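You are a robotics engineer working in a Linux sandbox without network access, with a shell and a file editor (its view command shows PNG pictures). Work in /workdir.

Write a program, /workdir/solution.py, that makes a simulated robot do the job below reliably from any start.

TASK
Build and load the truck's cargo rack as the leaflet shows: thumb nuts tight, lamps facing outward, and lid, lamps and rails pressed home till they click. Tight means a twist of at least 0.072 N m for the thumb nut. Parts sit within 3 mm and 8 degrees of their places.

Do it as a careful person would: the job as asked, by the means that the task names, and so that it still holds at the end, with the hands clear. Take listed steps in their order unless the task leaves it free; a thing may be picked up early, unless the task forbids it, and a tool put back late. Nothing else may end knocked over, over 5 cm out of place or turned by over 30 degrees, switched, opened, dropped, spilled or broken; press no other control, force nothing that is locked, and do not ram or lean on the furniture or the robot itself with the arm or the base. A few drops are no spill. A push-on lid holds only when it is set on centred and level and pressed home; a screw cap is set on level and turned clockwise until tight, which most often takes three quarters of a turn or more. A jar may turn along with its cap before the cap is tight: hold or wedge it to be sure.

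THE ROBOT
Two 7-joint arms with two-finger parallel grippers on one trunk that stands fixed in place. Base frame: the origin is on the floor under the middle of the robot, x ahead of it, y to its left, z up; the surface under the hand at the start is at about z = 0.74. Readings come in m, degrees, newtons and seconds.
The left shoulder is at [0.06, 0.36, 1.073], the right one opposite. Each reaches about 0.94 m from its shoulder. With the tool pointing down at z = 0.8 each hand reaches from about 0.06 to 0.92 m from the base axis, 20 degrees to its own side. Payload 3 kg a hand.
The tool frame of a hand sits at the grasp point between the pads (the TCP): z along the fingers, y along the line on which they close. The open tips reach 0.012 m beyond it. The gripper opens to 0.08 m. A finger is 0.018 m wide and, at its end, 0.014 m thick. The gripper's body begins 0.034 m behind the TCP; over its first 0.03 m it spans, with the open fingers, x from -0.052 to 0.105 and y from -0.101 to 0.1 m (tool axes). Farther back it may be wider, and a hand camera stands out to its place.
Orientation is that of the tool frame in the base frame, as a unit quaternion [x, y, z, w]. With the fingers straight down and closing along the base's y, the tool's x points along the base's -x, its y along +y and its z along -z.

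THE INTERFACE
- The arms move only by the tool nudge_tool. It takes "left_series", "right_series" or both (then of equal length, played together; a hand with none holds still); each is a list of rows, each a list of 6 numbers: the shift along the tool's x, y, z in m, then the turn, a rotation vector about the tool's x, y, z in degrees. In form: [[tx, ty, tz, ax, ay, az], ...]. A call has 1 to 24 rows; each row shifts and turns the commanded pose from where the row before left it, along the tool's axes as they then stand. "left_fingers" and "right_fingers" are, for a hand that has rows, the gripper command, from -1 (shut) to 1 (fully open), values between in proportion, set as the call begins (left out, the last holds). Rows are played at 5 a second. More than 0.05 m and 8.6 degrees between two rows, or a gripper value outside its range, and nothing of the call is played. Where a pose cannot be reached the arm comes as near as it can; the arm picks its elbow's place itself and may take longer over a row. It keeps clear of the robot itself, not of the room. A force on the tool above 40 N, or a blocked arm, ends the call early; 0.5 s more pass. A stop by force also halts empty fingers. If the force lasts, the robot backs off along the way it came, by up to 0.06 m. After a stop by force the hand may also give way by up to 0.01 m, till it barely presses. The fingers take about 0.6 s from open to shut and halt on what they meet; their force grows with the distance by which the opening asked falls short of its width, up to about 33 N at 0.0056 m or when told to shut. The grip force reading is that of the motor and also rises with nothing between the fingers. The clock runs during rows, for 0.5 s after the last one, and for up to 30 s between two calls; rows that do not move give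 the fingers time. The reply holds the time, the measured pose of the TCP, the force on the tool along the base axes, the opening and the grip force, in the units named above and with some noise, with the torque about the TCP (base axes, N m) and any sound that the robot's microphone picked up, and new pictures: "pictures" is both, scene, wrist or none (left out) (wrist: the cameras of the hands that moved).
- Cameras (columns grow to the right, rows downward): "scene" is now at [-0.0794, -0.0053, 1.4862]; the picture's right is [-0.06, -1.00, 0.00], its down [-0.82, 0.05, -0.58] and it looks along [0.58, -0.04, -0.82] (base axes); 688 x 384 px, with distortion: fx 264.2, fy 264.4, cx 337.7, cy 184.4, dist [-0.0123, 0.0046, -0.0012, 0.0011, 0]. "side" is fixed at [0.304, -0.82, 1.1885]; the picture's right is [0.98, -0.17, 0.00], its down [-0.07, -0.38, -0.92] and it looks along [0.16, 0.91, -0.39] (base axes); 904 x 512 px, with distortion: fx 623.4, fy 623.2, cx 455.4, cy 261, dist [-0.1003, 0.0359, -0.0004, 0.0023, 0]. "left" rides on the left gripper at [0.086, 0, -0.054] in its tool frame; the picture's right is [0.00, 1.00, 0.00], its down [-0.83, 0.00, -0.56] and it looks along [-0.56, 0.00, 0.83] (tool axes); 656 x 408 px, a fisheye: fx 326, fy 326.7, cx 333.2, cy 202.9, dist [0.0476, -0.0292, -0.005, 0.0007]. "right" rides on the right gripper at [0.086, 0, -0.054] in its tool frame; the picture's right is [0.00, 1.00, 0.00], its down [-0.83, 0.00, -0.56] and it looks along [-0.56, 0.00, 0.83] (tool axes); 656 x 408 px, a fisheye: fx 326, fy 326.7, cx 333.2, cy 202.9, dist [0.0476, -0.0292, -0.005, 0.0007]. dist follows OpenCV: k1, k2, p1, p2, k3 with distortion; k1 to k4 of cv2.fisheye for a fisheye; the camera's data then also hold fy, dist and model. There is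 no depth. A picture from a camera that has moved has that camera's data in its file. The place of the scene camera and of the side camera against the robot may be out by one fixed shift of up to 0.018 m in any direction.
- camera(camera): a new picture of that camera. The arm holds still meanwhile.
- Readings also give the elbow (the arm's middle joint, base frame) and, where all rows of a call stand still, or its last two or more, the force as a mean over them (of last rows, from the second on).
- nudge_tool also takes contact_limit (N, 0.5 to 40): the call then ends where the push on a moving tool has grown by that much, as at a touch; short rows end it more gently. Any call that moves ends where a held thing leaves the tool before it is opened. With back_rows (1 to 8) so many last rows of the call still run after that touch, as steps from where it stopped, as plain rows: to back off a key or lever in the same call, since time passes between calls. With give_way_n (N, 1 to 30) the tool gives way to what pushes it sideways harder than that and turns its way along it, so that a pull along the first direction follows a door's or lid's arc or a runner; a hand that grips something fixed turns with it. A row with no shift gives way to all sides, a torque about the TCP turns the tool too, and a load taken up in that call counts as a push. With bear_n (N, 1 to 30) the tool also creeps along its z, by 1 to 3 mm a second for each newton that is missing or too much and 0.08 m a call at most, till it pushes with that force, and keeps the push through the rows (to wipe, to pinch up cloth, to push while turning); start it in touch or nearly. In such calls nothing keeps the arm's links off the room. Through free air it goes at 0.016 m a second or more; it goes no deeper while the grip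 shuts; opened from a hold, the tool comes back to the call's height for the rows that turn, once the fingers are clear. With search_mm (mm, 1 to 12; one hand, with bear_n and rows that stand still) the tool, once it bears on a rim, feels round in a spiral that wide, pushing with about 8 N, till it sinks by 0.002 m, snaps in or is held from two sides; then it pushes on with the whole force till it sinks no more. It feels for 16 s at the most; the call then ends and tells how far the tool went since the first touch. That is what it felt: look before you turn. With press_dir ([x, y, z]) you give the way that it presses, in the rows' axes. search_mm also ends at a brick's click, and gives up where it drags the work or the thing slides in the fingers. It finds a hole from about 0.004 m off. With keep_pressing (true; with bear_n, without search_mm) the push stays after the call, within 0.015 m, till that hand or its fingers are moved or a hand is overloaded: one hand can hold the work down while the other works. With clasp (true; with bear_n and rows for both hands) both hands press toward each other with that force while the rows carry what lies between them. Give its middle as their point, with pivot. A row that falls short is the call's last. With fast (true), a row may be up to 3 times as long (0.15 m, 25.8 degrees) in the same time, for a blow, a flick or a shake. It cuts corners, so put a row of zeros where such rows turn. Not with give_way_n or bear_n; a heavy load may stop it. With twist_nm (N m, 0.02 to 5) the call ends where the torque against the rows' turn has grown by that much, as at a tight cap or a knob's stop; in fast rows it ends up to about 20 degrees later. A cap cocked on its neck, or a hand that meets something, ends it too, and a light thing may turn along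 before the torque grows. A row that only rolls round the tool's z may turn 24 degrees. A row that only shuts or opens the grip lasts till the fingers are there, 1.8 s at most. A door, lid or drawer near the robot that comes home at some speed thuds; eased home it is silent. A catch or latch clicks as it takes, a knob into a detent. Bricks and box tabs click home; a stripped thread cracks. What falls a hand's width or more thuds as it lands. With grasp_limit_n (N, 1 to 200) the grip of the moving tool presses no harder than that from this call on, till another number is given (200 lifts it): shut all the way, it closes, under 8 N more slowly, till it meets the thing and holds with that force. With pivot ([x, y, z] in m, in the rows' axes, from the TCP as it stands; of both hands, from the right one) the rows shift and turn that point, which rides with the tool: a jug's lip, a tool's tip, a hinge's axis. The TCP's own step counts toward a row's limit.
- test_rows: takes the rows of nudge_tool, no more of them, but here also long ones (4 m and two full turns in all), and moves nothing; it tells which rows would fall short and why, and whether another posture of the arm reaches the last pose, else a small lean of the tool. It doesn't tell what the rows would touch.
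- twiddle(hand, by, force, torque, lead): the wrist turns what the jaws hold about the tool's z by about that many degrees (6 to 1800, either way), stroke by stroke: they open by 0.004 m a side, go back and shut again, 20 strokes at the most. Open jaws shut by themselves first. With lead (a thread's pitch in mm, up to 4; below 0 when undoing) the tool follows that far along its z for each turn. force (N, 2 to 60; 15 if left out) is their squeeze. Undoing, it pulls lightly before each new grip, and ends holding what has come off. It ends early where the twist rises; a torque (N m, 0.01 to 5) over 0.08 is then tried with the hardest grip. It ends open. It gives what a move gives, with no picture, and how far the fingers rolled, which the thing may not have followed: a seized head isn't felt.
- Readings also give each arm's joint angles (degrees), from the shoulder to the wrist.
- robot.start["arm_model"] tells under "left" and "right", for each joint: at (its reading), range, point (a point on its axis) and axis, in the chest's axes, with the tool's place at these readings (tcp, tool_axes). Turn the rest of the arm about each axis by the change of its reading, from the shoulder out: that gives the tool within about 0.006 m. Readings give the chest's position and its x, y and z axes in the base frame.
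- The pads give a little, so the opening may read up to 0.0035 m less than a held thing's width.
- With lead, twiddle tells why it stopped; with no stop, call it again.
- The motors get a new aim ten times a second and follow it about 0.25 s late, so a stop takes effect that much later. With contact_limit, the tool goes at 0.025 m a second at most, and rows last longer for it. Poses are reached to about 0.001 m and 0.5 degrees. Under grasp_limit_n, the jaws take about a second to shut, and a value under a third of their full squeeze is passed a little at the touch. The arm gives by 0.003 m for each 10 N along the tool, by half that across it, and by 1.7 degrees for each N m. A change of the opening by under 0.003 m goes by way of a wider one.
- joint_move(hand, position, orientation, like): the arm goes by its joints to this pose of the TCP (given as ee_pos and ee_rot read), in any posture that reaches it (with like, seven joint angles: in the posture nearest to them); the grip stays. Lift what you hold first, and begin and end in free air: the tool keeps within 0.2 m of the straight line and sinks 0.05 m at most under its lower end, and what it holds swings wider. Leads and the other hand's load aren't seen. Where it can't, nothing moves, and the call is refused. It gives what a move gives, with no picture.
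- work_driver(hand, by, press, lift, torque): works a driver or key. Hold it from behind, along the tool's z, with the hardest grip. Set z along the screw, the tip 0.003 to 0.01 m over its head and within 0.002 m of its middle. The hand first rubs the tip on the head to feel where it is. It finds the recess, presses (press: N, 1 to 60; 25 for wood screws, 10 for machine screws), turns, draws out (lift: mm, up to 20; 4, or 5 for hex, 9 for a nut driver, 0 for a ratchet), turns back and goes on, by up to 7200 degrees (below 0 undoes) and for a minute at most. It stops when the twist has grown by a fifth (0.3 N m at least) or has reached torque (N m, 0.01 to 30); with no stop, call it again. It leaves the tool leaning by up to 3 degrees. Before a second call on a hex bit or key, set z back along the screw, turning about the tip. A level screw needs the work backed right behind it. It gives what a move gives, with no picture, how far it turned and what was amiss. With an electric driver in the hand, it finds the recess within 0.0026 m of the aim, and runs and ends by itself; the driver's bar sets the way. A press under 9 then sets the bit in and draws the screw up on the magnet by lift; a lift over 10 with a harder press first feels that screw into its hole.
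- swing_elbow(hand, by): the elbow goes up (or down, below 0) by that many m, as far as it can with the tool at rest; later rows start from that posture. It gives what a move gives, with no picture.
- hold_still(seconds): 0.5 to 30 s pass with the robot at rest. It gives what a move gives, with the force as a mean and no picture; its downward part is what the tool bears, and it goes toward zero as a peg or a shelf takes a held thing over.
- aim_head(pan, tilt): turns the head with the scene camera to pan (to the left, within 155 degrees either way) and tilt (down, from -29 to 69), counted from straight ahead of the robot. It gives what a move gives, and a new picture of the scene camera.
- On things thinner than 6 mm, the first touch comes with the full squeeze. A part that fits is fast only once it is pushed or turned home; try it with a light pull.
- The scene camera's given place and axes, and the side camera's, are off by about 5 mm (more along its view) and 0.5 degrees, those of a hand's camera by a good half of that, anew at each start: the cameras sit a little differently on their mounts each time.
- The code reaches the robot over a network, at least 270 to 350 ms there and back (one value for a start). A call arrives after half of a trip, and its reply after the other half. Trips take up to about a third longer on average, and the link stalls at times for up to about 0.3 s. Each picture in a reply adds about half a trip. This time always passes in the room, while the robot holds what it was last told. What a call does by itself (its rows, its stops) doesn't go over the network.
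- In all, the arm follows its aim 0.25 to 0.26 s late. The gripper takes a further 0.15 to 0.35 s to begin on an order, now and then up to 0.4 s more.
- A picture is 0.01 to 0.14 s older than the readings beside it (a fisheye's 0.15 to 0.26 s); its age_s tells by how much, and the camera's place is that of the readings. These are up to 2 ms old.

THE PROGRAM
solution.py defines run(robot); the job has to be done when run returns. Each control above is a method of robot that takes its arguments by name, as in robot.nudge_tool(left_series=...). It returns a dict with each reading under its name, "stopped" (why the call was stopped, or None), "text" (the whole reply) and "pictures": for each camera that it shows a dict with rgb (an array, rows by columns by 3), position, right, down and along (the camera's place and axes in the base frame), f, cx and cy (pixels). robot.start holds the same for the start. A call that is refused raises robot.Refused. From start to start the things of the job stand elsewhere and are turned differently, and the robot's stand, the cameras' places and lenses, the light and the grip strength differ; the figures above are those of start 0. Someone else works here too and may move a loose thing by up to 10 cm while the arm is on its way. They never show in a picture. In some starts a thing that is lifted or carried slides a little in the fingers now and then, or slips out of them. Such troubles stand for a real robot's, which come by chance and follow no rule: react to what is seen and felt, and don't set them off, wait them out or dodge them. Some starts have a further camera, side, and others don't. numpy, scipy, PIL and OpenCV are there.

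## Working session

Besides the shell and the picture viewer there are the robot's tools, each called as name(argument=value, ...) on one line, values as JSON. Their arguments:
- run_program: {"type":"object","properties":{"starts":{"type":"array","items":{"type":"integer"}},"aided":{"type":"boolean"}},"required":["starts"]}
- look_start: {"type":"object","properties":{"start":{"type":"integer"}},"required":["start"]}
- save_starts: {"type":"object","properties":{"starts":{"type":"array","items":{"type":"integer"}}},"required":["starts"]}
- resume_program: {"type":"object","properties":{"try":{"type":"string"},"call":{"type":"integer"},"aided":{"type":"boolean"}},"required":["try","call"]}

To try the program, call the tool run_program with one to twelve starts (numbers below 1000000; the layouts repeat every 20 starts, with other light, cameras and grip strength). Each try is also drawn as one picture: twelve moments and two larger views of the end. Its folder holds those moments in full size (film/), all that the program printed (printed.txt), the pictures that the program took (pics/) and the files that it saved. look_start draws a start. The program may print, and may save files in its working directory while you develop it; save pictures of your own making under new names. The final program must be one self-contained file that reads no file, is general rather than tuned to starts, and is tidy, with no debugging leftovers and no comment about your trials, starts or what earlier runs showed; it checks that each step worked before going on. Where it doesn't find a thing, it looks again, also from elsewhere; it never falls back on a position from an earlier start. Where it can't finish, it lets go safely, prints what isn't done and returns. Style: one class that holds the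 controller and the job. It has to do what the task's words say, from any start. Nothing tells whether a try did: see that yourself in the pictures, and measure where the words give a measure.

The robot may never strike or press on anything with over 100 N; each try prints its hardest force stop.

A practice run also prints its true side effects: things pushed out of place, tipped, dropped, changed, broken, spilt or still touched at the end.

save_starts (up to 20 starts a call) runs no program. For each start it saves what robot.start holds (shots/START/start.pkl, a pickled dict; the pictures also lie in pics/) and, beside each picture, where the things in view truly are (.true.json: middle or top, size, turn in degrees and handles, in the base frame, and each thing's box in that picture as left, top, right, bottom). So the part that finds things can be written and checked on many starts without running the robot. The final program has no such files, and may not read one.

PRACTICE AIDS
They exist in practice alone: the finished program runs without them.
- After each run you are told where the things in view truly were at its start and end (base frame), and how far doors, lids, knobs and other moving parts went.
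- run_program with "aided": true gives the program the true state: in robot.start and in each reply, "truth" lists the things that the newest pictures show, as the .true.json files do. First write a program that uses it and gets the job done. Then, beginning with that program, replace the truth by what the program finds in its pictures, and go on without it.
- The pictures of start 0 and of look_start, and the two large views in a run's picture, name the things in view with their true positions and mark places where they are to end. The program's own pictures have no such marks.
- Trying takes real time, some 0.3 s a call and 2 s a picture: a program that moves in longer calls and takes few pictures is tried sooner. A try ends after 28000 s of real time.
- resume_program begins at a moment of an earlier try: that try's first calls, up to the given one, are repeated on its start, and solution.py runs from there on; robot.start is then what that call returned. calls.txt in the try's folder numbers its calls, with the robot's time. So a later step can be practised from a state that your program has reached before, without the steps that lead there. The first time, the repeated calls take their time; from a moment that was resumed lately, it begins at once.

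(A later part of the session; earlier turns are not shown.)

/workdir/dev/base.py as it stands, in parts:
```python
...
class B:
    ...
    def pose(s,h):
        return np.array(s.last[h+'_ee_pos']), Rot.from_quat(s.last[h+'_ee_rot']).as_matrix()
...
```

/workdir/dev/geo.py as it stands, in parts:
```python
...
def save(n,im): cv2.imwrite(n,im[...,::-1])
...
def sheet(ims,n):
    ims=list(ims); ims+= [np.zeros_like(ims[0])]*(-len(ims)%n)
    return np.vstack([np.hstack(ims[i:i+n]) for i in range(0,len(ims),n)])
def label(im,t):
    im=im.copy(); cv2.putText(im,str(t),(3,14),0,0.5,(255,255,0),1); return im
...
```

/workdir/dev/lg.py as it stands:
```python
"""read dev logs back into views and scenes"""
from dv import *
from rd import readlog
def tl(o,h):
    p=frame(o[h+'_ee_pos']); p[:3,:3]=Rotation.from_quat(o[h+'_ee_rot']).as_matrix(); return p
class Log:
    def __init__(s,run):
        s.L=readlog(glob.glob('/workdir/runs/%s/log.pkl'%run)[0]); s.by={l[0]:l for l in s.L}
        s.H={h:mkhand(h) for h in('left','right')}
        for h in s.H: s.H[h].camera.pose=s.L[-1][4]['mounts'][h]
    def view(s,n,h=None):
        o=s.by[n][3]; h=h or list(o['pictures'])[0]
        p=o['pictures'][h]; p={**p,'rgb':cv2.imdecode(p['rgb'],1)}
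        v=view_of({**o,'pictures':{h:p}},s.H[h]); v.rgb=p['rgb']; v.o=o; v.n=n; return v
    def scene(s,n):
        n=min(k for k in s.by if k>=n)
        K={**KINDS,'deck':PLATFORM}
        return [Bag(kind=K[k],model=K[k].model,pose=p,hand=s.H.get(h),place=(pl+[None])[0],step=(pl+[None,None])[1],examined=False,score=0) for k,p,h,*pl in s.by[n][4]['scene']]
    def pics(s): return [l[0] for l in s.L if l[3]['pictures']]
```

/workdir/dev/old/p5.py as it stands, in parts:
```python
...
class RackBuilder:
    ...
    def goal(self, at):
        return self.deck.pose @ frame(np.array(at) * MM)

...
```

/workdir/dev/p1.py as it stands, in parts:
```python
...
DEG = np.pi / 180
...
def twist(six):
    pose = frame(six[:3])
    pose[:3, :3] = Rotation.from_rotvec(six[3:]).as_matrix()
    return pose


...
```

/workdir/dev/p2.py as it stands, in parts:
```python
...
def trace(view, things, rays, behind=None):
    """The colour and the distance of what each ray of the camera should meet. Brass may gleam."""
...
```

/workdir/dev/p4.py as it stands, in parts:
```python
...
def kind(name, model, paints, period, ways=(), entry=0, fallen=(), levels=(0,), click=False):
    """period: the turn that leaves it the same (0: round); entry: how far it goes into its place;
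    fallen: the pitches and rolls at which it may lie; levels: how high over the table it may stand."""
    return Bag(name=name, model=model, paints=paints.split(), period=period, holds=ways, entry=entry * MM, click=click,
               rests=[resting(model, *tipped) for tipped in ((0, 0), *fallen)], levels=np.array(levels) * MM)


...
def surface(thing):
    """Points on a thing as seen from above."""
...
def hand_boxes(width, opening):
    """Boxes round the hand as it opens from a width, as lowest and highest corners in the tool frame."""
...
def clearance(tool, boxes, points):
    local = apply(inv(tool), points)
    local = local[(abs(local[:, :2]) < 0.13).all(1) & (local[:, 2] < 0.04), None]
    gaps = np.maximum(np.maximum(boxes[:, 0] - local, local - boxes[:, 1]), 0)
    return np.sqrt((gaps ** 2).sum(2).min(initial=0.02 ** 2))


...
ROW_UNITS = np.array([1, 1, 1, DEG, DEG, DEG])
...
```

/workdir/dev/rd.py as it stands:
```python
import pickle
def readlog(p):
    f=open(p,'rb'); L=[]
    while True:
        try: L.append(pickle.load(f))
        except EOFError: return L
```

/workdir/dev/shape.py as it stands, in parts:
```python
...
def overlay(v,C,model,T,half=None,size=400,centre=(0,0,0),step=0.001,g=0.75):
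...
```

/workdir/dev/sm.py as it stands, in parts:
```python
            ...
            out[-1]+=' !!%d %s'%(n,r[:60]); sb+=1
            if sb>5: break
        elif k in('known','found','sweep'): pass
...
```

```bash
cd /workdir/dev; sed -i 's/if sb>5: break/if sb>50: break/' sm.py; python3 sm.py -q '017_start20' '017_start21' | sed 's/ELBOW:[^A-Z!]*//g' | cut -c1-230
```

```text
== 017_start20
 23 ladder r c10 L0.67 G-0.9 DROP:sand ladder 0.9254 [0.458 0.07 0.865] !!30 dropped on purpose D0.70
      42 EXAMINE sand ladder [0.318 0.05 0.742] [0.763 318 46.5 743 0.00 -0.00 1]
      55 EXAMINE blue can [0.281 0.06 0.763] [0.59 281 59.1 764 0.00 -0.01 1] [0.261 280 59.8 758 -0.994 -0.107 0.02] [0.259 279 60.1 758 0.99 0.0985 -0.103]
      68 EXAMINE lamp [0.282 -0.01 0.757] [0.556 283 -9.05 757 0.01 -0.00 1] !!68 no hand can take the sand ladder as it lies D0.70 !!76 no hand can take the sand ladder as it lies D0.69 !!86 no hand can take the sand ladder as it
138 blue   l c10 L0.53 G0.3 DROP:blue can -0.06659 [0.28 0.06 0.859] !!144 dropped on purpose D0.66
      156 EXAMINE blue can [0.281 0.06 0.764] [0.607 280 58.6 764 0.00 -0.00 1] [0.289 280 61.5 759 0.993 0.04 -0.107] [0.286 280 60.8 758 -0.997 -0.05 0.05]
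198 box    r c6 lean15>15 L-0.39(-6.1,6.1,-13.7) !!198 the cool box is not where it was D0.61
      210 EXAMINE cool box [0.454 -0.31 0.754] [0.496 454 -309 755 0.00 -0.02 1] [0.492 454 -309 755 -0.00 0.02 1] [0.352 454 -309 753 0.02 0.06 -0.998]
213 box    r c1 L0.49 G-0.1 DROP:cool box 0.5087 [0.428 -0.118 0.865] !!219 dropped on purpose D0.60
      231 EXAMINE cool box [0.423 -0.107 0.764] [0.218 423 -105 759 0.09 0.06 0.994] [0.199 423 -106 762 -0.158 -0.0966 -0.983]
      234 EXAMINE cool box [0.415 -0.02 0.865] [0.251 424 -106 756 -0.243 0.00 -0.97] 
      238 EXAMINE cool box [0.434 0.03 0.74] [0.00 471 27.9 738 0.07 0.432 -0.899] [-0.177 404 64.3 773 -0.00 0.05 0.998] !!238 no cool box is in sight D0.58
      250 EXAMINE cool box [0.423 -0.107 0.764] [0.225 423 -99.8 756 0.836 -0.328 -0.439] [0.209 423 -106 759 0.05 0.02 0.999] 
      254 EXAMINE cool box [0.415 -0.02 0.865] [0.246 422 -110 754 0.254 -0.428 -0.867]
      257 EXAMINE cool box [0.434 0.03 0.74] [0.274 468 19.6 742 -0.03 0.965 0.261] [-0.173 403 64 775 -0.00 0.0979 0.995]
260 box    r c52 TILT75 lean15>60 L0.03 !!260 the cool box is not where it was D0.59 
      273 EXAMINE cool box [0.423 -0.108 0.762] [0.231 426 -99.2 759 0.934 -0.289 -0.208]
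      276 EXAMINE cool box [0.415 -0.02 0.865] [0.262 422 -107 758 -0.124 0.225 -0.967] 
      280 EXAMINE cool box [0.434 0.03 0.74] [0.278 468 7.13 736 0.0971 0.533 0.841] [-0.171 404 64.1 773 -0.01 0.05 0.999]
283 box    r c49 TILT33 lean6>32 L0.13 !!283 the cool box is not where it was D0.59
      295 EXAMINE cool box [0.423 -0.108 0.763] [0.278 423 -106 764 -0.154 -0.145 0.977] 
300 box    l c5 TILT12 lean17>6 L0.23 !!301 the cool box is not where it was GIVEUP:cool box 
308 lid    l c1 L0.70 G-1.2(-2.2,0.8,-1.4) D0.48 H0.48 @1.3,-1.3,22.9 D0.52 C0.14(0.0,-1.2,-2.9,-0.2) D0.51 C0.07(-0.4,0.6,2.5,-0.9) !!324 the lid is not in its place D0.59 
      337 EXAMINE lid [0.402 0.07 0.762] [0.652 402 68 763 0.00 -0.01 1] [0.568 402 68 770 0.00 0.02 -1] [0.08 403 65.3 793 0.101 0.02 0.995]
      351 EXAMINE lid [0.496 0.266 0.747] [0.728 496 267 747 -0.00 0.00 1] [0.648 496 267 755 -0.00 0.00 -1] 
355 lid    l c0 L0.72 G-1.1 THUD !!359 stopped in row 14 (left hand): the held thing left the tool; D0.60
      371 EXAMINE lid [0.473 0.215 0.748] [0.746 473 216 747 0.00 0.00 1] [0.665 473 216 755 -0.00 0.01 -1]
374 lid    l c7 lean30>30 L0.64 G-0.9 D0.44 H0.36 @12.5,-0.0,20.5 D0.43 C0.15(4.2,0.3,5.1,0.1) D0.50 !!389 the lid is not in its place D0.58 
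      402 EXAMINE lid [0.403 0.07 0.761] [0.667 403 66.5 761 0.00 -0.01 1] [0.579 403 66.4 769 -0.00 -0.02 -1] [0.09 404 64.3 792 0.08 -0.01 0.996] 
      417 EXAMINE lid [0.496 0.266 0.747] [0.749 495 266 747 0.00 0.00 1] [0.667 495 266 755 0.00 -0.00 -1] 
421 lid    l c0 L0.72 G-1.3 D0.46 H0.50 @0.0,-0.7,24.6 D0.50 D0.50 !!436 the lid is not in its place D0.58 
      449 EXAMINE lid [0.403 0.07 0.761] [0.644 403 66.7 762 0.01 -0.00 1] [0.554 402 66.6 769 -0.00 -0.01 -1] [0.08 404 64.2 793 0.09 -0.03 0.996]
      463 EXAMINE lid [0.496 0.266 0.747] [0.743 497 266 747 0.00 0.00 1] [0.662 497 266 755 -0.00 0.00 -1]
466 lid    l c0 L0.72 G-1.2 D0.43 H0.51 @0.6,-0.7,24.2 D0.51 D0.51 !!481 the lid is not in its place D0.57
      493 EXAMINE lid [0.403 0.07 0.761] [0.675 402 66.4 761 0.00 -0.00 1] [0.566 402 66.4 769 0.00 0.02 -1] [0.09 403 64.1 792 0.09 -0.02 0.996]
      507 EXAMINE lid [0.496 0.266 0.747] [0.756 496 266 747 -0.00 0.00 1] [0.671 496 266 755 -0.00 0.00 -1]
510 lid    l c0 L0.74 G-1.2 D0.48 H0.51 @0.6,-0.9,24.3 D0.49 D0.51 !!525 the lid is not in its place GIVEUP:lid
530 chest  r c8 L0.53 G-0.8 D0.48 H0.25 @0.5,0.8,0.1 @0.7,0.6,0.0 D0.55 
543 exting r c2 L0.53 G-0.9 DROP:extinguisher 0.2337 [0.419 -0.157 0.865] !!549 dropped on purpose D0.58
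      561 EXAMINE extinguisher [0.498 -0.126 0.746] [0.521 498 -125 746 -0.937 0.349 -0.03]
      565 EXAMINE lamp [0.348 -0.171 0.748] [0.58 348 -170 748 0.07 -0.93 0.362] [0.515 353 -173 744 0.06 -0.104 0.993] [0.32 348 -170 749 -0.143 0.913 0.383] !!565 no hand can take the extinguisher as it lies D0.59 !!573 no hand 
587 exting r c59 TILT92 lean7>30 L0.60 !!589 the hand met something above the extinguisher D0.59
      601 EXAMINE extinguisher [0.498 -0.126 0.747] [0.544 498 -125 747 -0.942 0.331 -0.05] !!601 no hand can take the extinguisher as it lies D0.58 !!609 no hand can take the extinguisher as it lies GIVEUP:extinguisher
628 lamp   r c4 L0.62 G-1.8 D0.45 H0.48 SLID0.53(0.1,-0.5,-0.7) @0.5,-0.6,0.1* D0.56
640 lamp   r c15 TILT72 lean60>12 L0.64 !!642 the hand met something above the lamp D0.58
      654 EXAMINE lamp [0.348 -0.171 0.748] [0.552 348 -170 748 0.04 -0.928 0.37] [0.488 353 -173 744 0.04 -0.07 0.997] [0.348 347 -172 748 -0.956 -0.126 0.264]
658 lamp   r c4 L0.62 G-1.7 DROP:lamp 0.01167 [0.611 -0.121 0.865] !!662 a move was refused: row 1 steps farther than a row can; noth D0.58 
      680 EXAMINE lamp [0.613 -0.121 0.757] [0.556 613 -121 757 0.00 0.00 1] 
697 lamp   r c8 TILT72 lean15>57 L0.52 G-1.8 D0.53 H0.41 @-0.8,0.5,0.3* D0.57 
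724 rail   l c0 L0.38 G0.2 D0.46 H0.44 SLID0.49(0.1,-0.1,-4.5) @-2.6,-0.6,-1.2* D0.57 
738 rail   l c0 L0.37 G0.0 D0.51 H0.38 @2.4,-1.2,-9.9 D0.54 H0.39 @-2.0,-0.5,-0.8* D0.59
   final: lid 0.06, lid 0.19, lid 0.05, lid 0.20, lid 0.08, lid 0.21, lid 0.07, ches 0.60, bott 0.41, lamp 0.47, lamp 0.50, lamp 0.58, lamp 0.53, rail 0.48, rail 0.46
== 017_start21
 10 ladder r c7 L0.63 G-1.0 DROP:sand ladder -0.1758 [0.348 0.226 0.846] THUD !!16 dropped on purpose D0.56
      29 EXAMINE sand ladder [0.351 0.226 0.752] [0.597 351 226 752 0.00 -0.01 1] 
 70 nut    l c4 L0.61 G-0.6 DROP:thumb nut 0.04338 [0.537 0.261 0.865] THUD !!76 dropped on purpose D0.59
      88 EXAMINE thumb nut [0.534 0.24 0.753] [0.616 533 240 748 -0.00 -0.00 1] [0.594 533 240 754 0.00 0.01 -1] [0.518 535 239 749 -0.618 0.05 0.785]
103 blue   l c1 L0.53 G-0.3 D0.52 H0.22 @-0.1,0.6,0.0 @-0.3,0.4,0.0 D0.54 C0.30
128 red c  l c1 L0.60 G0.0 DROP:red can 0.8618 [0.434 0.103 0.865] !!134 dropped on purpose D0.55
      146 EXAMINE red can [0.394 0.13 0.757] [0.364 394 131 758 0.00 0.91 0.414] [0.261 395 131 751 0.08 0.972 0.223] [0.256 394 131 751 -0.05 -0.983 0.179]
150 red c  r c15 TILT66 lean0>66 L0.43 G-0.1
      162 EXAMINE red can [0.534 0.178 0.763] [0.468 532 178 756 0.01 -0.01 -1] [0.373 532 179 764 0.01 -0.03 0.999] [0.317 534 180 760 0.984 -0.02 -0.174]
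165 red c  l c57 TILT179 lean30>61 L0.51 G-0.1
      175 EXAMINE red can [0.54 0.273 0.762] [0.601 537 271 757 -1 0.01 0.01] [0.473 537 271 757 0.999 -0.01 -0.04] [0.34 541 271 759 0.0979 0.04 0.994]
178 red c  l c6 TILT90 lean30>60 L0.61 G-0.4
      188 EXAMINE red can [0.54 0.273 0.763] [0.598 539 272 764 0.01 -0.01 1] [0.352 537 270 761 -0.987 -0.03 0.157] [0.319 539 272 763 0.991 -0.01 0.131]
203 box    l c3 L0.42 G-0.1 D0.43 H0.28 @-0.5,0.3,0.8 @-0.0,-0.5,0.7 D0.50 C0.25(0.7,0.2,-2.4,0.2) D0.47 
234 chest  l c9 L0.46 G-0.6 DROP:tool chest 0.5441 [0.405 -0.0956 0.865] !!241 dropped on purpose D0.53
      253 EXAMINE tool chest [0.427 -0.101 0.768] [0.577 427 -100 768 -0.623 0.01 -0.782] [0.351 428 -98.5 764 -0.982 0.06 0.179] [0.299 428 -98.8 770 -0.04 -0.122 0.992]
257 chest  l c93 TILT141 lean30>21 L0.63 !!260 the hand met something above the tool chest D0.52
      273 EXAMINE tool chest [0.427 -0.101 0.768] [0.584 427 -100 768 -0.62 0.02 -0.785] [0.352 429 -98.1 763 -0.991 0.02 0.134] [0.298 427 -98.6 770 -0.05 -0.14 0.989]
277 chest  l c85 TILT142 lean30>22 L0.64 G-1.0
      289 EXAMINE tool chest [0.54 0.273 0.751] [0.55 538 274 753 -0.03 -0.00 1] [0.544 538 274 749 -0.01 -0.00 -1] [0.481 539 273 751 -1 0.01 -0.01]
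329 lamp   r c3 L0.55 G-1.5 DROP:lamp -0.1635 [0.409 -0.167 0.849] THUD !!335 dropped on purpose D0.53
      347 EXAMINE lamp [0.412 -0.166 0.757] [0.556 412 -165 757 0.01 -0.00 1]
387 lamp   r c3 L0.55 G-1.7 DROP:lamp 0.328 [0.531 -0.118 0.865] !!391 a move was refused: row 1 steps farther than a row can; noth D0.53
      408 EXAMINE lamp [0.597 -0.119 0.757] [0.564 597 -119 756 0.01 -0.00 1] [0.374 601 -122 758 0.04 -0.746 0.665]
411 lamp   r c3 L0.57 G-1.5 D0.46 H0.49 SLID0.54(-1.0,0.5,0.3) @-0.7,0.3,0.4* D0.54
426 rail   r c0 L0.45(2.1,0.7,-0.2) G0.3 D0.40 H0.43 SLID0.48(0.2,-0.1,-4.6) @-1.3,-0.1,-0.8* D0.44
438 rail   r c4 L0.46 G0.2 D0.40 H0.45 SLID0.54(1.7,-0.2,-4.8) @1.6,0.9,-1.5* D0.48
   final: box 0.34, lid 0.71, ches 0.60, exti 0.46, bott 0.39, lamp 0.47, lamp 0.42, lamp 0.46, lamp 0.52, rail 0.43, rail 0.47
```

```bash
cd /workdir/dev; python3 sm.py -q '017_start22' '017_start23' | sed 's/ELBOW:[^A-Z!]*//g; s/\] \[[-0-9. ]*\] \[[-0-9. ]*\]$/]/' | cut -c1-200
```

```text
== 017_start22
 10 ladder l c3 L0.77 G-0.6 D0.56 H0.39 SLID0.52(-0.5,-0.1,4.1) @-0.2,0.4,0.4 @0.4,-0.6,0.5 D0.58 C0.66
 22 ladder l c4 L0.75 G-0.5 DROP:sand ladder -0.1136 [0.636 0.241 0.853] !!28 dropped on purpose D0.64 
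      41 EXAMINE sand ladder [0.637 0.242 0.752] [0.698 636 242 752 0.00 0.00 1]
 68 nut    l c4 L0.64 G-0.6 !!72 stopped in row 9 (left hand): the held thing left the tool;  D0.64
      84 EXAMINE thumb nut [0.721 0.227 0.749] [0.529 721 228 748 -0.02 -0.02 -1]
 87 nut    l c92 TILT180 L0.43 !!89 the hand met something above the thumb nut D0.63
      101 EXAMINE thumb nut [0.721 0.227 0.749] [0.543 721 227 748 -0.02 0.03 -0.999]
104 nut    l c93 TILT180 L0.49 G-0.9 
      116 EXAMINE thumb nut [0.509 0.203 0.748] [0.558 510 204 748 0.00 -0.03 -1]
119 nut    l c90 TILT180 L0.50 G7.7 !!122 the fingers did not get the thumb nut D0.64
      134 EXAMINE thumb nut [0.51 0.202 0.748] [0.627 510 203 748 -0.00 -0.00 -1]
138 nut    l c91 TILT180 L0.51 G-0.8 
      150 EXAMINE thumb nut [0.509 0.203 0.748] [0.633 511 203 748 0.00 -0.00 -1]
154 nut    l c91 TILT180 L0.48 G-0.4 THUD !!158 stopped in row 11 (left hand): the held thing left the tool; D0.64 
      171 EXAMINE thumb nut [0.505 0.206 0.748] [0.637 506 206 749 0.00 -0.00 -1]
175 nut    l c91 TILT180 L0.54 G-0.7 
      187 EXAMINE thumb nut [0.509 0.203 0.748] [0.631 510 202 748 0.00 0.00 -1]
191 nut    l c91 TILT180 L0.51 G-0.4 
      203 EXAMINE thumb nut [0.509 0.203 0.748] [0.625 510 204 748 -0.00 -0.00 -1] [0.562 510 204 743 -0.00 0.01 1] [0.483 510 203 744 -0.567 0.03 0.823] 
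208 nut    l c91 TILT180 L0.50 G-0.4 
      220 EXAMINE thumb nut [0.509 0.203 0.748] [0.63 509 203 748 -0.00 -0.00 -1] [0.577 509 203 743 -0.00 -0.00 1] [0.493 508 203 745 -0.755 -0.02 0.656] 
225 nut    l c91 TILT180 L0.52 G-0.6 
      237 EXAMINE thumb nut [0.509 0.203 0.748] [0.606 509 203 748 -0.01 -0.00 -1] [0.549 509 203 743 0.02 -0.01 1] [0.499 509 205 744 -0.773 0.02 0.634] 
242 nut    l c91 TILT180 L0.51 G-0.6 
      254 EXAMINE thumb nut [0.509 0.203 0.748] [0.63 511 202 748 -0.01 0.00 -1] [0.573 510 202 742 -0.02 0.00 1] [0.501 510 204 744 -0.791 -0.03 0.611] 
259 nut    l c91 TILT180 L0.51 G-0.7(0.8,2.1,0.3) 
      271 EXAMINE thumb nut [0.509 0.203 0.748] [0.639 508 203 748 0.00 -0.00 -1]
275 nut    l c91 TILT180 L0.53 G-0.8
      286 EXAMINE thumb nut [0.509 0.203 0.748] [0.629 510 204 748 -0.01 -0.00 -1] [0.564 510 204 743 0.00 0.01 1] [0.5 510 205 744 -0.656 -0.04 0.754] 
291 nut    l c91 TILT180 L0.49 G-0.9 
      303 EXAMINE thumb nut [0.509 0.203 0.748] [0.623 510 203 748 -0.00 -0.00 -1] [0.562 510 203 743 0.00 0.01 1] [0.504 510 202 744 -0.563 -0.02 0.826] 
308 nut    l c91 TILT180 L0.51 G-0.7 
      321 EXAMINE thumb nut [0.509 0.203 0.748] [0.611 509 203 748 0.01 0.00 -1] [0.565 509 203 743 -0.00 -0.00 1] [0.479 509 205 745 -0.759 0.01 0.651] 
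326 nut    l c91 TILT180 L0.51 G-1.1 
      339 EXAMINE thumb nut [0.509 0.203 0.748] [0.614 509 204 748 0.00 -0.00 -1] [0.547 509 204 742 0.01 -0.00 1] [0.484 509 202 743 -0.549 0.01 0.836] 
344 nut    l c91 TILT180 L0.52 G-0.7 
      356 EXAMINE thumb nut [0.509 0.203 0.748] [0.622 512 202 748 0.01 -0.00 -1] [0.557 511 202 742 -0.01 -0.00 1] [0.489 512 204 744 -0.775 0.00 0.632] 
361 nut    l c91 TILT180 L0.47 G-0.7 
      373 EXAMINE thumb nut [0.509 0.203 0.748] [0.627 508 203 748 0.01 -0.00 -1] [0.564 508 203 743 -0.00 0.00 1] [0.5 508 205 744 -0.778 -0.02 0.627] !!373 no hand can take the thumb nut as it lies 
385 nut    l c90 TILT180 L0.48 G-0.4 
      397 EXAMINE thumb nut [0.509 0.203 0.748] [0.622 509 203 748 0.00 -0.00 -1] [0.56 509 203 743 -0.01 0.01 1] [0.499 509 205 744 -0.767 0.00 0.641] 
402 nut    l c91 TILT180 L0.54 G-0.9 
      415 EXAMINE thumb nut [0.509 0.203 0.748] [0.622 510 204 748 0.00 -0.01 -1] [0.564 510 204 743 -0.02 0.00 1] [0.496 510 206 744 -0.732 -0.03 0.681] 
420 nut    l c91 TILT180 L0.50 G-0.8 
      433 EXAMINE thumb nut [0.509 0.203 0.748] [0.608 509 203 748 -0.01 0.01 -1] [0.545 509 203 743 -0.01 -0.01 1] [0.491 509 205 744 -0.797 -0.00 0.604] 
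438 nut    l c91 TILT180 L0.53 G-1.0 
      450 EXAMINE thumb nut [0.509 0.203 0.748] [0.607 510 203 748 0.00 -0.01 -1] [0.549 510 203 743 0.02 0.01 1] [0.486 508 203 745 -0.769 -0.01 0.64] 
455 nut    l c91 TILT180 L0.54 G-0.6(0.6,-2.1,0.3) 
      467 EXAMINE thumb nut [0.509 0.203 0.748] [0.606 510 205 748 -0.00 -0.00 -1] [0.546 510 205 743 -0.00 -0.01 1] [0.491 510 206 744 -0.766 0.01 0.643] 
472 nut    l c91 TILT180 L0.50 G-0.9 
      484 EXAMINE thumb nut [0.509 0.203 0.748] [0.605 509 203 748 0.01 -0.01 -1] [0.55 509 203 743 0.01 -0.01 1] [0.483 509 201 744 -0.631 0.01 0.776] 
489 nut    l c91 TILT180 L0.49 G-1.2
      500 EXAMINE thumb nut [0.509 0.203 0.748] [0.614 511 205 748 0.00 0.00 -1] [0.555 511 205 742 0.00 -0.00 1] [0.483 510 206 744 -0.761 -0.03 0.648] 
505 nut    l c91 TILT180 L0.51 G-0.7 
      518 EXAMINE thumb nut [0.509 0.203 0.748] [0.64 511 202 748 -0.00 0.00 -1]
522 nut    l c91 TILT180 L0.48 G-0.7 
      535 EXAMINE thumb nut [0.509 0.203 0.748] [0.629 510 202 748 -0.00 -0.00 -1]
539 nut    l c91 TILT180 L0.54 G-0.5 
      552 EXAMINE thumb nut [0.509 0.203 0.748] [0.607 511 203 748 0.00 -0.01 -1] [0.539 511 203 743 -0.01 0.01 1] [0.497 511 205 744 -0.761 -0.01 0.649] 
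557 nut    l c91 TILT180 L0.50 G-1.0 
      570 EXAMINE thumb nut [0.509 0.203 0.748] [0.604 509 203 748 0.01 0.00 -1] [0.545 509 203 743 0.00 -0.01 1] [0.484 509 204 745 -0.773 -0.02 0.634] 
575 nut    l c91 TILT180 L0.55 G-0.5
      587 EXAMINE thumb nut [0.509 0.203 0.748] [0.608 510 202 748 -0.00 0.01 -1] [0.544 510 202 743 -0.01 0.01 1] [0.484 510 204 744 -0.78 0.03 0.625] !!587 no hand can take the thumb nut as it lies 
593 blue   l c2 L0.63 G0.2 DROP:blue can 0.424 [0.546 0.07 0.865] !!599 dropped on purpose D0.62 
      613 EXAMINE blue can [0.537 0.06 0.767] [0.399 538 62.1 766 0.02 -0.955 -0.295] [0.305 538 60.6 765 -0.01 0.998 0.07] [0.276 540 61.1 764 -0.04 -0.997 0.06] 
617 blue   l c56 TILT107 lean15>2 L0.42 G0.3 
      631 EXAMINE blue can [0.733 0.257 0.749] [0.559 735 255 748 0.01 1 -0.01] [0.469 735 256 748 -0.00 -1 -0.01] 
635 blue   l c16 TILT90 lean30>60 L0.56 G0.8 
      647 EXAMINE blue can [0.481 0.02 0.768] [0.582 483 16.8 764 0.01 0.00 1] [0.402 481 17 761 0.989 0.02 -0.145] [0.382 484 17.2 762 -0.999 0.03 0.02] 
651 blue   l c1 L0.58 G0.0 D0.51 H0.23 @-0.3,-0.3,-0.0 @-0.1,-0.7,-0.0 D0.53 C0.30 
690 box    r c2 L0.52 G0.3 DROP:cool box 0.5722 [0.537 -0.04 0.865] !!696 dropped on purpose D0.56 
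      709 EXAMINE cool box [0.539 -0.03 0.777] [0.226 542 -25.5 760 -0.166 -0.353 -0.921] [0.202 543 -28.8 772 0.06 0.01 0.998] 
      715 EXAMINE cool box [0.563 0.05 0.866] [0.36 539 -28.4 777 0.01 0.06 0.998] [-0.115 566 64.5 766 -0.01 0.06 0.998] 
719 box    l c1 TILT4 lean4>1 L0.45 G0.6 
      731 EXAMINE cool box [0.542 0.325 0.755] [0.468 543 324 755 0.00 0.00 1] [0.464 543 324 754 0.01 0.00 1] [0.393 543 324 754 0.01 0.01 -1] 
735 box    l c1 L0.46 G0.1 D0.42 H0.27 @-0.3,-0.0,0.6 @-0.3,-0.2,0.5 D0.51 C0.29(-1.0,0.4,-2.8,-1.0) 
774 exting r c1 L0.53 G-0.8 DROP:extinguisher -0.2584 [0.738 -0.193 0.841] !!780 dropped on purpose D0.56 
      793 EXAMINE extinguisher [0.74 -0.194 0.765] [0.535 740 -193 764 -0.00 0.00 1]
832 lamp   r c3 L0.56 G-1.2 DROP:lamp -0.08551 [0.735 -0.29 0.857] THUD !!838 dropped on purpose D0.55
      850 EXAMINE lamp [0.757 -0.315 0.747] [0.558 758 -314 747 1 -0.02 -0.01]
879 lamp   r c12 TILT90 lean30>60 L0.57 G-0.4
      889 EXAMINE lamp [0.497 -0.292 0.757]
892 lamp   r c13 TILT90 lean30>60 L0.51 G-0.8
      902 EXAMINE lamp [0.497 -0.292 0.757]
== 017_start23
 34 nut    l c5 L0.69 G-0.8 DROP:thumb nut 0.3095 [0.52 0.226 0.865] !!40 dropped on purpose D0.67
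      52 EXAMINE thumb nut [0.552 0.197 0.753] [0.535 552 198 752 -0.432 0.02 -0.902]
      80 EXAMINE red can [0.536 0.264 0.763] [0.64 535 264 763 -0.00 -0.00 1]
 83 nut    l c95 TILT154 lean45>19 L0.60 !!85 the hand met something above the thumb nut D0.66
      97 EXAMINE thumb nut [0.553 0.197 0.751] [0.509 552 198 752 0.243 -0.31 -0.919]
100 nut    l c136 TILT157 lean15>8 L0.60 !!102 the hand met something above the thumb nut D0.66 
      116 EXAMINE thumb nut [0.552 0.197 0.753] [0.522 552 198 752 -0.407 0.175 -0.897] [0.446 552 198 752 0.08 0.337 -0.938] [0.39 552 196 748 -0.02 0.36 0.933] 
120 nut    l c118 TILT154 lean60>30 L0.66 !!122 the hand met something above the thumb nut D0.65 
      135 EXAMINE thumb nut [0.552 0.197 0.753] [0.474 552 198 752 -0.258 0.284 -0.924] [0.435 552 196 747 -0.00 -0.407 0.913] [0.433 552 195 747 0.11 -0.412 0.905] 
139 nut    l c140 TILT157 lean7>22 L0.36 !!141 the hand met something above the thumb nut D0.67 
      155 EXAMINE thumb nut [0.553 0.197 0.752] [0.526 552 198 752 -0.415 -0.125 -0.901]
158 nut    l c138 TILT154 lean6>25 L0.54 !!160 the hand met something above the thumb nut D0.66
      172 EXAMINE thumb nut [0.552 0.197 0.752] [0.385 552 196 747 -0.04 0.4 0.916]
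175 nut    r c45 TILT24 lean2>24 L0.28 !!177 the hand met something above the thumb nut GIVEUP:thumb nut 
184 blue   l c1 L0.51 G-0.3 D0.54 H0.22 @-0.5,0.3,0.1 @-0.5,0.3,-0.0 D0.58 C0.29
196 green  l c2 L0.58 G0.1 DROP:green can 1.043 [0.446 0.187 0.859] !!202 dropped on purpose D0.63 
      215 EXAMINE green can [0.42 0.129 0.767] [0.376 422 129 766 0.01 0.981 0.194]
218 green  l c16 TILT79 lean15>64 L0.29 G-0.1 !!225 stopped in row 4 (left hand): the arm was blocked; the comma D0.63
      243 EXAMINE green can [0.419 0.128 0.768] [0.373 420 129 766 -0.04 0.96 0.276]
246 green  l c15 TILT74 lean15>59 L0.27 G0.5 
      260 EXAMINE green can [0.484 0.32 0.763] [0.564 486 321 763 0.02 0.00 1]
263 green  l c2 L0.50 G0.4 !!267 stopped in row 13 (left hand): the held thing left the tool; D0.64 
      280 EXAMINE green can [0.524 0.242 0.749] [0.42 524 242 748 -0.04 -0.999 -0.04] [0.398 525 242 748 0.04 0.999 -0.02] [0.356 526 243 748 0.07 0.996 0.05] 
      285 EXAMINE red can [0.555 0.278 0.764] [0.521 554 279 764 0.00 0.00 1]
288 green  l c48 TILT90 lean30>60 L0.55 !!290 the hand met something above the green can D0.64 
      303 EXAMINE green can [0.524 0.242 0.749] [0.423 524 243 748 -0.02 -0.999 -0.03]
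306 green  l c53 TILT90 lean60>30 L0.46(0.3,-2.8,-0.2) !!308 the hand met something above the green can D0.64
      320 EXAMINE green can [0.524 0.243 0.748] [0.422 524 242 748 -0.03 -0.999 -0.03]
323 green  l c54 TILT90 L0.43 !!325 the hand met something above the green can GIVEUP:green can
343 box    r c28 lean30>30 L0.49 G-2.6 D0.55 H0.26 @-0.7,0.3,1.1 @-0.2,0.2,0.9 D0.55 C0.27(-0.8,1.2,-11.4,0.1)
358 lid    l c6 L0.67 G-1.3 DROP:lid 0.09711 [0.318 0.07 0.865] THUD !!364 dropped on purpose D0.59
      376 EXAMINE lid [0.339 0.07 0.747]
379 lid    l c12 L0.71 G-0.9 D0.45 H0.40 SLID0.56(-0.3,0.0,3.8) @0.7,0.7,0.6* D0.59 C0.75
419 bottle l c3 L0.41 G-0.8 DROP:gas bottle -0.2129 [0.324 -0.2 0.845] !!426 dropped on purpose D0.63
      439 EXAMINE gas bottle [0.324 -0.202 0.762] [0.449 323 -201 763 -0.01 0.00 1]
479 lamp   r c3 L0.61 G-1.4 DROP:lamp 0.1503 [0.345 -0.06 0.865] THUD !!485 dropped on purpose D0.61
      497 EXAMINE lamp [0.379 -0.07 0.746] [0.536 379 -73.6 746 -0.999 -0.04 -0.01]
512 lamp   r c53 TILT90 lean30>60 L0.52 !!514 the hand met something above the lamp D0.61 
      527 EXAMINE lamp [0.379 -0.07 0.746] [0.529 379 -73.8 745 -0.999 -0.03 -0.02]
531 lamp   l c55 TILT90 lean30>60 L0.51 POP !!533 the hand met something above the lamp D0.61 
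      547 EXAMINE lamp [0.379 -0.07 0.746] [0.535 379 -73.8 746 -0.999 -0.03 -0.02]
550 lamp   r c59 TILT90 lean60>30 L0.63 !!552 the hand met something above the lamp D0.60 
      565 EXAMINE lamp [0.379 -0.07 0.746] [0.532 379 -73.7 746 -0.999 -0.04 -0.02]
569 lamp   l c61 TILT90 lean60>30 L0.61 !!571 the hand met something above the lamp D0.61 
      585 EXAMINE lamp [0.379 -0.07 0.746] [0.557 379 -73.7 746 -0.999 -0.03 -0.03]
588 lamp   r c72 TILT90 lean30>60 L0.54 !!590 the hand met something above the lamp D0.61 
      603 EXAMINE lamp [0.379 -0.07 0.746] [0.56 379 -73.9 746 -0.999 -0.00 -0.03]
607 lamp   l c75 TILT90 lean30>60 L0.51 !!609 the hand met something above the lamp GIVEUP:lamp
615 rail   l c1 L0.36 !!615 the rail is not where it was D0.62 
      628 EXAMINE rail [0.557 0.103 0.764] [0.352 557 104 764 0.00 0.02 1]
631 rail   l c0 L0.33 G0.1 D0.44 H0.40 SLID0.45(1.4,0.3,-4.6) @0.3,0.3,-0.8* D0.54 C0.50
643 rail   l c4 L0.32 !!643 the rail is not where it was D0.62 
      656 EXAMINE rail [0.601 0.102 0.765]
```

```bash
cd /workdir/dev; python3 sm.py -q '017_start47' '017_start48' | sed 's/ELBOW:[^A-Z!]*//g; s/\] \[[-0-9. ]*\] \[[-0-9. ]*\]$/]/' | cut -c1-200
```

```text
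== 017_start47
 22 ladder l c4 L0.77 G-0.6 DROP:sand ladder 0.9254 [0.61 0.08 0.865] !!28 dropped on purpose D0.65 
      41 EXAMINE sand ladder [0.561 0.07 0.766]
      56 EXAMINE sand ladder [0.416 -0.06 0.748] [0.637 431 -69.9 753 0.205 0.01 0.979]
 59 ladder r c12 TILT12 lean0>12 L0.69 G-0.7
      69 EXAMINE sand ladder [0.416 -0.06 0.748] [0.572 411 -65.4 743 -0.00 0.01 1]
      82 EXAMINE extinguisher [0.473 -0.08 0.763] [0.536 473 -79.8 764 0.01 -0.00 1]
 85 lamp   r c0 L0.13(-7.9,-5.6,6.2) !!85 the lamp is not where it was D0.69 
      98 EXAMINE lamp [0.407 -0.04 0.748] [0.422 403 -31 744 0.09 0.194 0.977] [0.372 407 -34 748 0.102 0.934 0.342] [0.325 403 -29 745 0.01 -0.09 0.996] !!98 no hand can take the sand ladder as it li
145 nut    l c0 L0.66 G-21.8 !!148 the fingers did not get the thumb nut D0.67
      160 EXAMINE thumb nut [0.549 0.211 0.748] [0.636 549 211 749 -0.01 0.02 1]
175 blue   l c0 L0.52 G0.0(2.2,-0.1,-0.4) DROP:blue can -0.06659 [0.792 0.371 0.86] !!181 dropped on purpose D0.65
      193 EXAMINE blue can [0.791 0.369 0.765] [0.622 792 370 763 0.01 -0.01 1]
196 blue   l c0 L0.52 G0.1 D0.50 H0.23 @-0.1,-0.2,0.1 @-0.1,-0.4,-0.0 D0.54 C0.30
232 box    l c1 L0.46 G0.6 DROP:cool box 0.5087 [0.504 0.09 0.865] THUD THUD !!238 dropped on purpose D0.60 
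      251 EXAMINE cool box [0.556 0.08 0.865]
      254 EXAMINE cool box [0.587 0.05 0.74] [0.09 614 52 740 -0.202 0.656 0.727] [-0.08 557 78.3 770 0.01 -0.02 1] !!254 no cool box is in sight D0.59
      266 EXAMINE cool box [0.556 0.08 0.865]
      269 EXAMINE cool box [0.587 0.05 0.741] [0.06 619 56.7 750 0.05 -0.09 0.995] [-0.07 557 78.5 771 0.02 0.02 1] !!269 no cool box is in sight D0.60
      281 EXAMINE cool box [0.556 0.08 0.865]
      284 EXAMINE cool box [0.588 0.05 0.741] [0.07 617 53.8 742 0.273 -0.06 0.96] [-0.06 557 78.6 770 0.01 -0.03 1] !!284 no cool box is in sight D0.61
      296 EXAMINE cool box [0.556 0.08 0.865] [0.04 615 35.2 743 -0.395 0.213 0.894] [-0.113 556 79.4 774 -0.02 -0.01 1] 
      300 EXAMINE cool box [0.588 0.05 0.741] [0.139 618 72.7 743 0.111 -0.104 0.988] [-0.07 557 78.3 771 -0.00 -0.00 1] !!300 no cool box is in sight D0.60
      312 EXAMINE cool box [0.556 0.08 0.865]
      315 EXAMINE cool box [0.587 0.05 0.741] [0.06 619 53.3 737 0.02 0.54 0.841] [-0.07 557 78.2 771 0.00 0.03 1] !!315 no cool box is in sight GIVEUP:cool box 
321 lid    r c1 L0.68 G-0.9 D0.43 H0.44 @1.7,1.0,24.1 D0.50 C0.25(3.5,-1.2,-11.8,0.2) PRESS:lid D0.51 PRESS:lid D0.53
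359 exting r c1 L0.49 G-0.7 DROP:extinguisher 0.2337 [0.492 -0.07 0.865] !!365 dropped on purpose D0.54
      377 EXAMINE extinguisher [0.493 -0.06 0.753]
381 exting l c9 TILT75 lean20>59 L0.59 G-1.0
      392 EXAMINE extinguisher [0.551 0.38 0.763] [0.562 551 379 764 -0.00 -0.00 1]
422 lamp   l c9 TILT12 lean5>11 L0.55 G-1.4
      432 EXAMINE lamp [0.551 0.38 0.757] [0.525 556 373 749 0.07 0.929 0.363]
449 lamp   r c3 L0.58 G-1.0 DROP:lamp 0.01167 [0.741 -0.157 0.865] !!455 dropped on purpose D0.56
      467 EXAMINE lamp [0.721 -0.161 0.748]
483 lamp   l c4 TILT72 lean15>57 L0.58 G-1.3 
      494 EXAMINE lamp [0.551 0.38 0.757] [0.535 552 379 757 0.01 0.01 1]
510 lamp   r c13 TILT90 lean30>60 L0.51 !!512 the hand met something above the lamp D0.56 
      525 EXAMINE lamp [0.72 -0.161 0.748]
528 lamp   r c32 TILT90 lean30>60 L0.52 !!530 the hand met something above the lamp D0.56
      542 EXAMINE lamp [0.72 -0.161 0.748] [0.532 721 -160 747 1 0.01 0.00] 
546 lamp   r c52 TILT90 lean30>60 L0.52 !!548 the hand met something above the lamp D0.56
      560 EXAMINE lamp [0.72 -0.161 0.748] [0.533 721 -160 747 1 0.00 0.01]
563 lamp   r c54 TILT90 lean15>15 L0.54 !!565 the hand met something above the lamp D0.56
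      577 EXAMINE lamp [0.72 -0.161 0.748] [0.506 721 -160 747 0.998 0.05 0.03] [0.22 722 -160 749 -0.395 -0.904 0.165] 
581 lamp   r c67 TILT90 L0.56 !!583 the hand met something above the lamp D0.57
      595 EXAMINE lamp [0.72 -0.161 0.748] [0.526 721 -160 747 0.999 0.04 0.04]
598 lamp   r c74 TILT90 lean30>60 L0.51 !!600 the hand met something above the lamp GIVEUP:lamp
== 017_start48
 22 ladder l c17 lean30>30 L0.70 G-0.5 D0.50 H0.26 @-1.9,0.1,-1.6 @-1.9,0.2,-1.9 D0.64 C0.49
 34 nut    l c4 L0.61 G-0.5 DROP:thumb nut 1.067 [0.491 0.183 0.855] !!40 dropped on purpose D0.59
      52 EXAMINE thumb nut [0.49 0.183 0.784]
 79 green  l c3 L0.57 G0.4 DROP:green can 0.4414 [0.384 0.17 0.865] !!85 dropped on purpose D0.54
      97 EXAMINE green can [0.438 0.09 0.771] [0.348 436 95.2 772 -0.01 -0.995 0.103]
100 green  l c13 TILT84 lean15>69 L0.43 G0.6
      112 EXAMINE green can [0.548 0.411 0.763] [0.548 581 432 748 -0.02 1 -0.01]
115 green  l c8 TILT90 lean30>60 L0.53 !!117 the hand met something above the green can D0.56 
      131 EXAMINE green can [0.581 0.432 0.748] [0.493 581 432 748 -0.02 1 -0.01] [0.489 581 432 748 -0.02 1 -0.01] [0.418 582 432 748 0.04 -0.999 0.00] 
135 green  l c13 TILT90 lean60>30 L0.43 !!137 the hand met something above the green can D0.56 
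      151 EXAMINE green can [0.581 0.432 0.749] [0.495 581 432 748 -0.02 1 -0.00] [0.494 581 432 748 -0.02 1 -0.00] [0.427 582 432 749 0.03 -0.999 0.01] 
155 green  l c21 TILT90 lean15>75 L0.56 G0.4 
      169 EXAMINE green can [0.548 0.411 0.768] [0.597 550 410 764 0.01 -0.01 1] [0.326 548 412 757 0.981 0.01 -0.192] [0.302 547 413 758 -0.994 -0.03 -0.111] 
173 green  l c2 L0.60 G0.5 D0.45 H0.34 @-0.5,0.4,-10.7 @-0.0,0.7,-10.8 D0.48 H0.33 @-0.1,-0.1,-0.2 @-0.2,-0.1,-0.2 D0.43 C0.38(-0.1,-1.1,2.1,0.6)
201 box    l c1 L0.47 G0.2 D0.39 H0.25 @0.9,0.5,-5.2 @1.1,0.4,-5.4 D0.40 H0.26 @-0.6,0.5,1.3 @-0.2,-0.6,1.3 D0.44 C0.28(-0.7,-0.2,-3.4,-0.1)
217 lid    l c6 L0.77 G-1.1 DROP:lid 1.116 [0.432 0.15 0.849] !!223 dropped on purpose D0.46 
      236 EXAMINE lid [0.432 0.151 0.787] [0.688 432 151 787 0.00 0.01 1] [0.31 427 162 776 -0.984 -0.174 0.04] PRESS:lid D0.45
268 bottle r c1 L0.50 G-0.2 DROP:gas bottle -0.1828 [0.45 -0.142 0.847] !!274 dropped on purpose D0.51
      286 EXAMINE gas bottle [0.449 -0.142 0.763] [0.468 450 -142 763 -0.01 -0.00 1]
325 lamp   r c3 L0.52 G-1.3 DROP:lamp 0.5807 [0.474 -0.02 0.865] !!331 dropped on purpose D0.50
      343 EXAMINE lamp [0.473 -0.01 0.757] [0.447 473 -10.1 757 -0.01 0.00 1]
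```

```bash
cd /workdir/dev; cat > q8.py <<'E'
from lg import *
import re
for name in ('017_start20','017_start21','017_start22','017_start23','017_start47','017_start48'):
    L=Log(name); lines=open('/workdir/runs/%s/trace.txt'%name).read().split('\n')
    for i,l in enumerate(lines):
        if 'SETBACK the hand met' in l:
            n=int(lines[i-1].split()[0]); _,_,kw,o,st=L.by[n]; h='left' if 'left_series' in kw else 'right'
            tool=tl(o,h); start=tl(L.by[n-1][3],h); goal=start.copy()
            for r in kw[h+'_series']: goal=goal@twist(np.array(r)*ROW_UNITS)
            w=o[h+'_gripper_width']; boxes=hand_boxes(w-0.01,w); table=st['table']
            low=tool[2,3]+(boxes*tool[2,:3]).min(1).sum(1)-table
            sc=L.scene(n); near=[(t.kind.name,int(np.argmin([clearance(tool,b[None],surface(t)) for b in boxes])),round(clearance(tool,boxes,surface(t))*1000,1)) for t in sc if clearance(tool,boxes,surface(t))<0.006]
            F=np.array(o[h+'_ft_force']); M=np.array(o[h+'_moment'])
            print(name[-2:],n,l.split('above the')[1][:8],'lean %.0f roll %.0f'%(np.arctan2(tool[2,0],-tool[2,2])/DEG,np.arcsin(tool[2,1])/DEG),'short %.1f'%((tool[2,3]-goal[2,3])*1000),'z %.1f'%((tool[2,3]-table)*1000),'low',np.round(low[:5]*1000),'F',F@tool[:3,:3],'M',M@tool[:3,:3],near)
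E
python3 q8.py
```

```text
20 589  extingu lean 1 roll 7 short 2.6 z 21.2 low [ 43.  66.  62. 113.  10.] F [-0.79  0.18 -0.29] M [-0.    0.01  0.01] [('extinguisher', 5, np.float64(0.7))]
20 642  lamp lean 60 roll -4 short 9.0 z 32.5 low [15. 10. 53. 31. 17.] F [ 0.94 -0.25  0.26] M [-0.03 -0.06 -0.08] [('lamp', 5, np.float64(2.4))]
21 260  tool ch lean 31 roll 0 short 3.5 z 35.7 low [48. 50. 73. 93. 21.] F [ 0.63 -0.12 -0.09] M [ 0.01 -0.01  0.  ] [('deck', 4, np.float64(0.2)), ('tool chest', 4, np.float64(0.9))]
22 89  thumb n lean -1 roll 0 short 4.8 z 18.0 low [ 51.  66.  60. 117.   6.] F [-0.89 -0.09  0.71] M [0.01 0.02 0.04] [('thumb nut', 5, np.float64(0.0))]
23 85  thumb n lean 45 roll 1 short 32.1 z 47.4 low [47. 44. 78. 78. 33.] F [ 0.15  0.62 -0.69] M [ 0.03 -0.04  0.01] [('deck', 0, np.float64(4.9)), ('thumb nut', 0, np.float64(0.0)), ('rail', 1, np.float64(3.0))]
23 102  thumb n lean -17 roll -4 short 6.7 z 26.6 low [ 43.  71.  36. 102.  10.] F [ 0.48 -0.72  0.11] M [ 0.03 -0.04 -0.01] [('deck', 5, np.float64(1.0)), ('red can', 2, np.float64(4.3)), ('thumb nut', 5, np.float64(1.3))]
23 122  thumb n lean 60 roll -3 short 42.4 z 65.2 low [49. 43. 86. 64. 50.] F [ 0.32 -0.07 -0.64] M [-0.01 -0.03  0.03] [('rail', 1, np.float64(2.2))]
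23 141  thumb n lean 1 roll -7 short 10.8 z 29.8 low [ 51.  74.  71. 122.  14.] F [ 0.43 -0.29  0.24] M [ 0.02  0.01 -0.01] [('deck', 4, np.float64(0.0)), ('rail', 5, np.float64(3.4)), ('thumb nut', 4, np.float64(3.1))]
23 160  thumb n lean -0 roll 6 short 13.2 z 29.3 low [ 53.  75.  71. 123.  19.] F [-0.13  0.3   0.33] M [-0.03  0.01 -0.01] [('deck', 5, np.float64(0.2)), ('rail', 4, np.float64(3.3)), ('thumb nut', 5, np.float64(0.8))]
23 177  thumb n lean -0 roll -2 short 12.1 z 27.1 low [ 57.  74.  70. 125.  14.] F [-0.43 -0.5  -0.58] M [-0.   -0.02 -0.03] [('deck', 4, np.float64(0.0)), ('rail', 7, np.float64(5.6)), ('thumb nut', 5, np.float64(0.4))]
23 290  green c lean -31 roll -0 short 15.1 z 29.9 low [42. 71. 12. 86. 15.] F [-0.09 -1.17 -0.75] M [-0.03  0.03  0.  ] [('deck', 2, np.float64(0.0)), ('blue can', 0, np.float64(0.0)), ('green can', 4, np.float64(0.8))]
23 308  green c lean 60 roll 0 short 32.8 z 58.5 low [48. 38. 81. 62. 45.] F [ 1.05 -0.06  0.2 ] M [-0.02 -0.03  0.  ] [('blue can', 0, np.float64(0.0))]
23 325  green c lean 1 roll -1 short 2.9 z 17.6 low [ 49.  64.  61. 116.   5.] F [-0.5   0.47 -0.92] M [ 0.01 -0.06  0.05] [('deck', 4, np.float64(1.1)), ('blue can', 1, np.float64(3.8)), ('green can', 5, np.float64(0.5))]
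23 514  lamp lean -29 roll 0 short 6.3 z 21.9 low [36. 64.  9. 82.  7.] F [ 0.37  0.5  -0.78] M [0.05 0.01 0.02] [('extinguisher', 0, np.float64(3.6)), ('lamp', 0, np.float64(0.0)), ('lamp', 0, np.float64(0.0)), ('lamp', 5, np.float64(0.6))]
23 533  lamp lean -29 roll -0 short 5.7 z 21.0 low [35. 63.  8. 82.  6.] F [-0.85  0.82 -1.02] M [0.04 0.01 0.  ] [('extinguisher', 0, np.float64(2.9)), ('lamp', 0, np.float64(0.0)), ('lamp', 0, np.float64(0.0)), ('lamp', 5, np.float64(0.5))]
23 552  lamp lean 60 roll -0 short 22.5 z 42.9 low [32. 22. 65. 45. 29.] F [ 0.97  0.41 -0.52] M [-0.03 -0.03 -0.06] [('lamp', 0, np.float64(1.1)), ('lamp', 0, np.float64(0.0))]
23 571  lamp lean 60 roll -0 short 22.3 z 43.3 low [32. 22. 65. 45. 29.] F [ 0.76 -0.03 -0.69] M [ 0.02  0.01 -0.01] [('lamp', 0, np.float64(1.0)), ('lamp', 0, np.float64(0.0))]
23 590  lamp lean -29 roll 0 short 5.5 z 20.6 low [35. 63.  8. 82.  6.] F [-0.53 -0.12 -1.08] M [ 0.07  0.04 -0.03] [('extinguisher', 0, np.float64(3.0)), ('lamp', 0, np.float64(0.0)), ('lamp', 0, np.float64(0.0)), ('lamp', 4, np.float64(1.0))]
23 609  lamp lean -29 roll 0 short 5.1 z 20.8 low [35. 63.  8. 82.  6.] F [-0.8  -0.09 -1.39] M [0.01 0.01 0.02] [('extinguisher', 0, np.float64(3.0)), ('lamp', 0, np.float64(0.0)), ('lamp', 0, np.float64(0.0)), ('lamp', 5, np.float64(0.3))]
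47 512  lamp lean -30 roll -0 short 10.3 z 27.7 low [41. 69. 13. 87. 13.] F [ 0.64  0.36 -0.02] M [-0.01 -0.03  0.02] [('lamp', 5, np.float64(1.6))]
47 530  lamp lean -30 roll -0 short 10.4 z 26.7 low [40. 68. 12. 86. 12.] F [ 0.87 -0.28 -0.96] M [-0.03 -0.02 -0.03] [('lamp', 4, np.float64(0.7))]
47 548  lamp lean -30 roll 0 short 9.0 z 24.5 low [38. 66. 10. 84. 10.] F [ 0.15  0.38 -0.43] M [-0.06  0.01  0.01] [('lamp', 5, np.float64(0.6))]
47 565  lamp lean 16 roll 0 short 9.9 z 25.6 low [ 49.  58.  68. 107.  12.] F [-0.96  0.57 -0.06] M [-0.02 -0.01  0.  ] [('lamp', 5, np.float64(0.5))]
47 583  lamp lean -1 roll -0 short 14.6 z 27.3 low [ 61.  75.  70. 127.  15.] F [-0.55 -0.12  0.2 ] M [ 0.01 -0.04  0.01] [('lamp', 4, np.float64(1.5))]
47 600  lamp lean -30 roll -0 short 6.9 z 23.2 low [36. 65.  8. 82.  8.] F [0.02 0.74 0.56] M [ 0.02 -0.02 -0.01] [('lamp', 4, np.float64(0.0))]
48 117  green c lean -30 roll -0 short 2.1 z 19.5 low [32. 61.  4. 77.  4.] F [ 0.16 -0.65  0.6 ] M [0.02 0.   0.01] [('green can', 4, np.float64(0.7))]
48 137  green c lean 59 roll 0 short 3.7 z 27.6 low [17.  7. 50. 31. 14.] F [ 0.72 -0.37  0.43] M [-0.01  0.02 -0.05] [('green can', 4, np.float64(0.8))]
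```

```bash
cd /workdir/dev; cat > q9.py <<'E'
from lg import *
ims=[]
for name,n,kind in (('47',525,'lamp'),('48',131,'green can'),('20',231,'cool box'),('23',52,'thumb nut'),('23',497,'lamp'),('20',561,'extinguisher')):
    L=Log('017_start'+name); sc=L.scene(n+1)
    c=[t for t in sc if t.kind.name==kind and t.step is None]
    for m in (n-2,n):
        if m not in L.pics(): m-=1
        v=L.view(m); t=[min(c,key=lambda t:norm(t.pose[:2,3]-v.tool[:2,3]))] if c else []
        ims.append(label(overlay(v,t,centre=np.r_[v.tool[:2,3],0.75],half=0.07,size=330,scene=[],step=0.003),name+' %d'%m))
save('../v/q9.png',sheet(ims,4))
E
python3 q9.py
```

```text
(no output)
```

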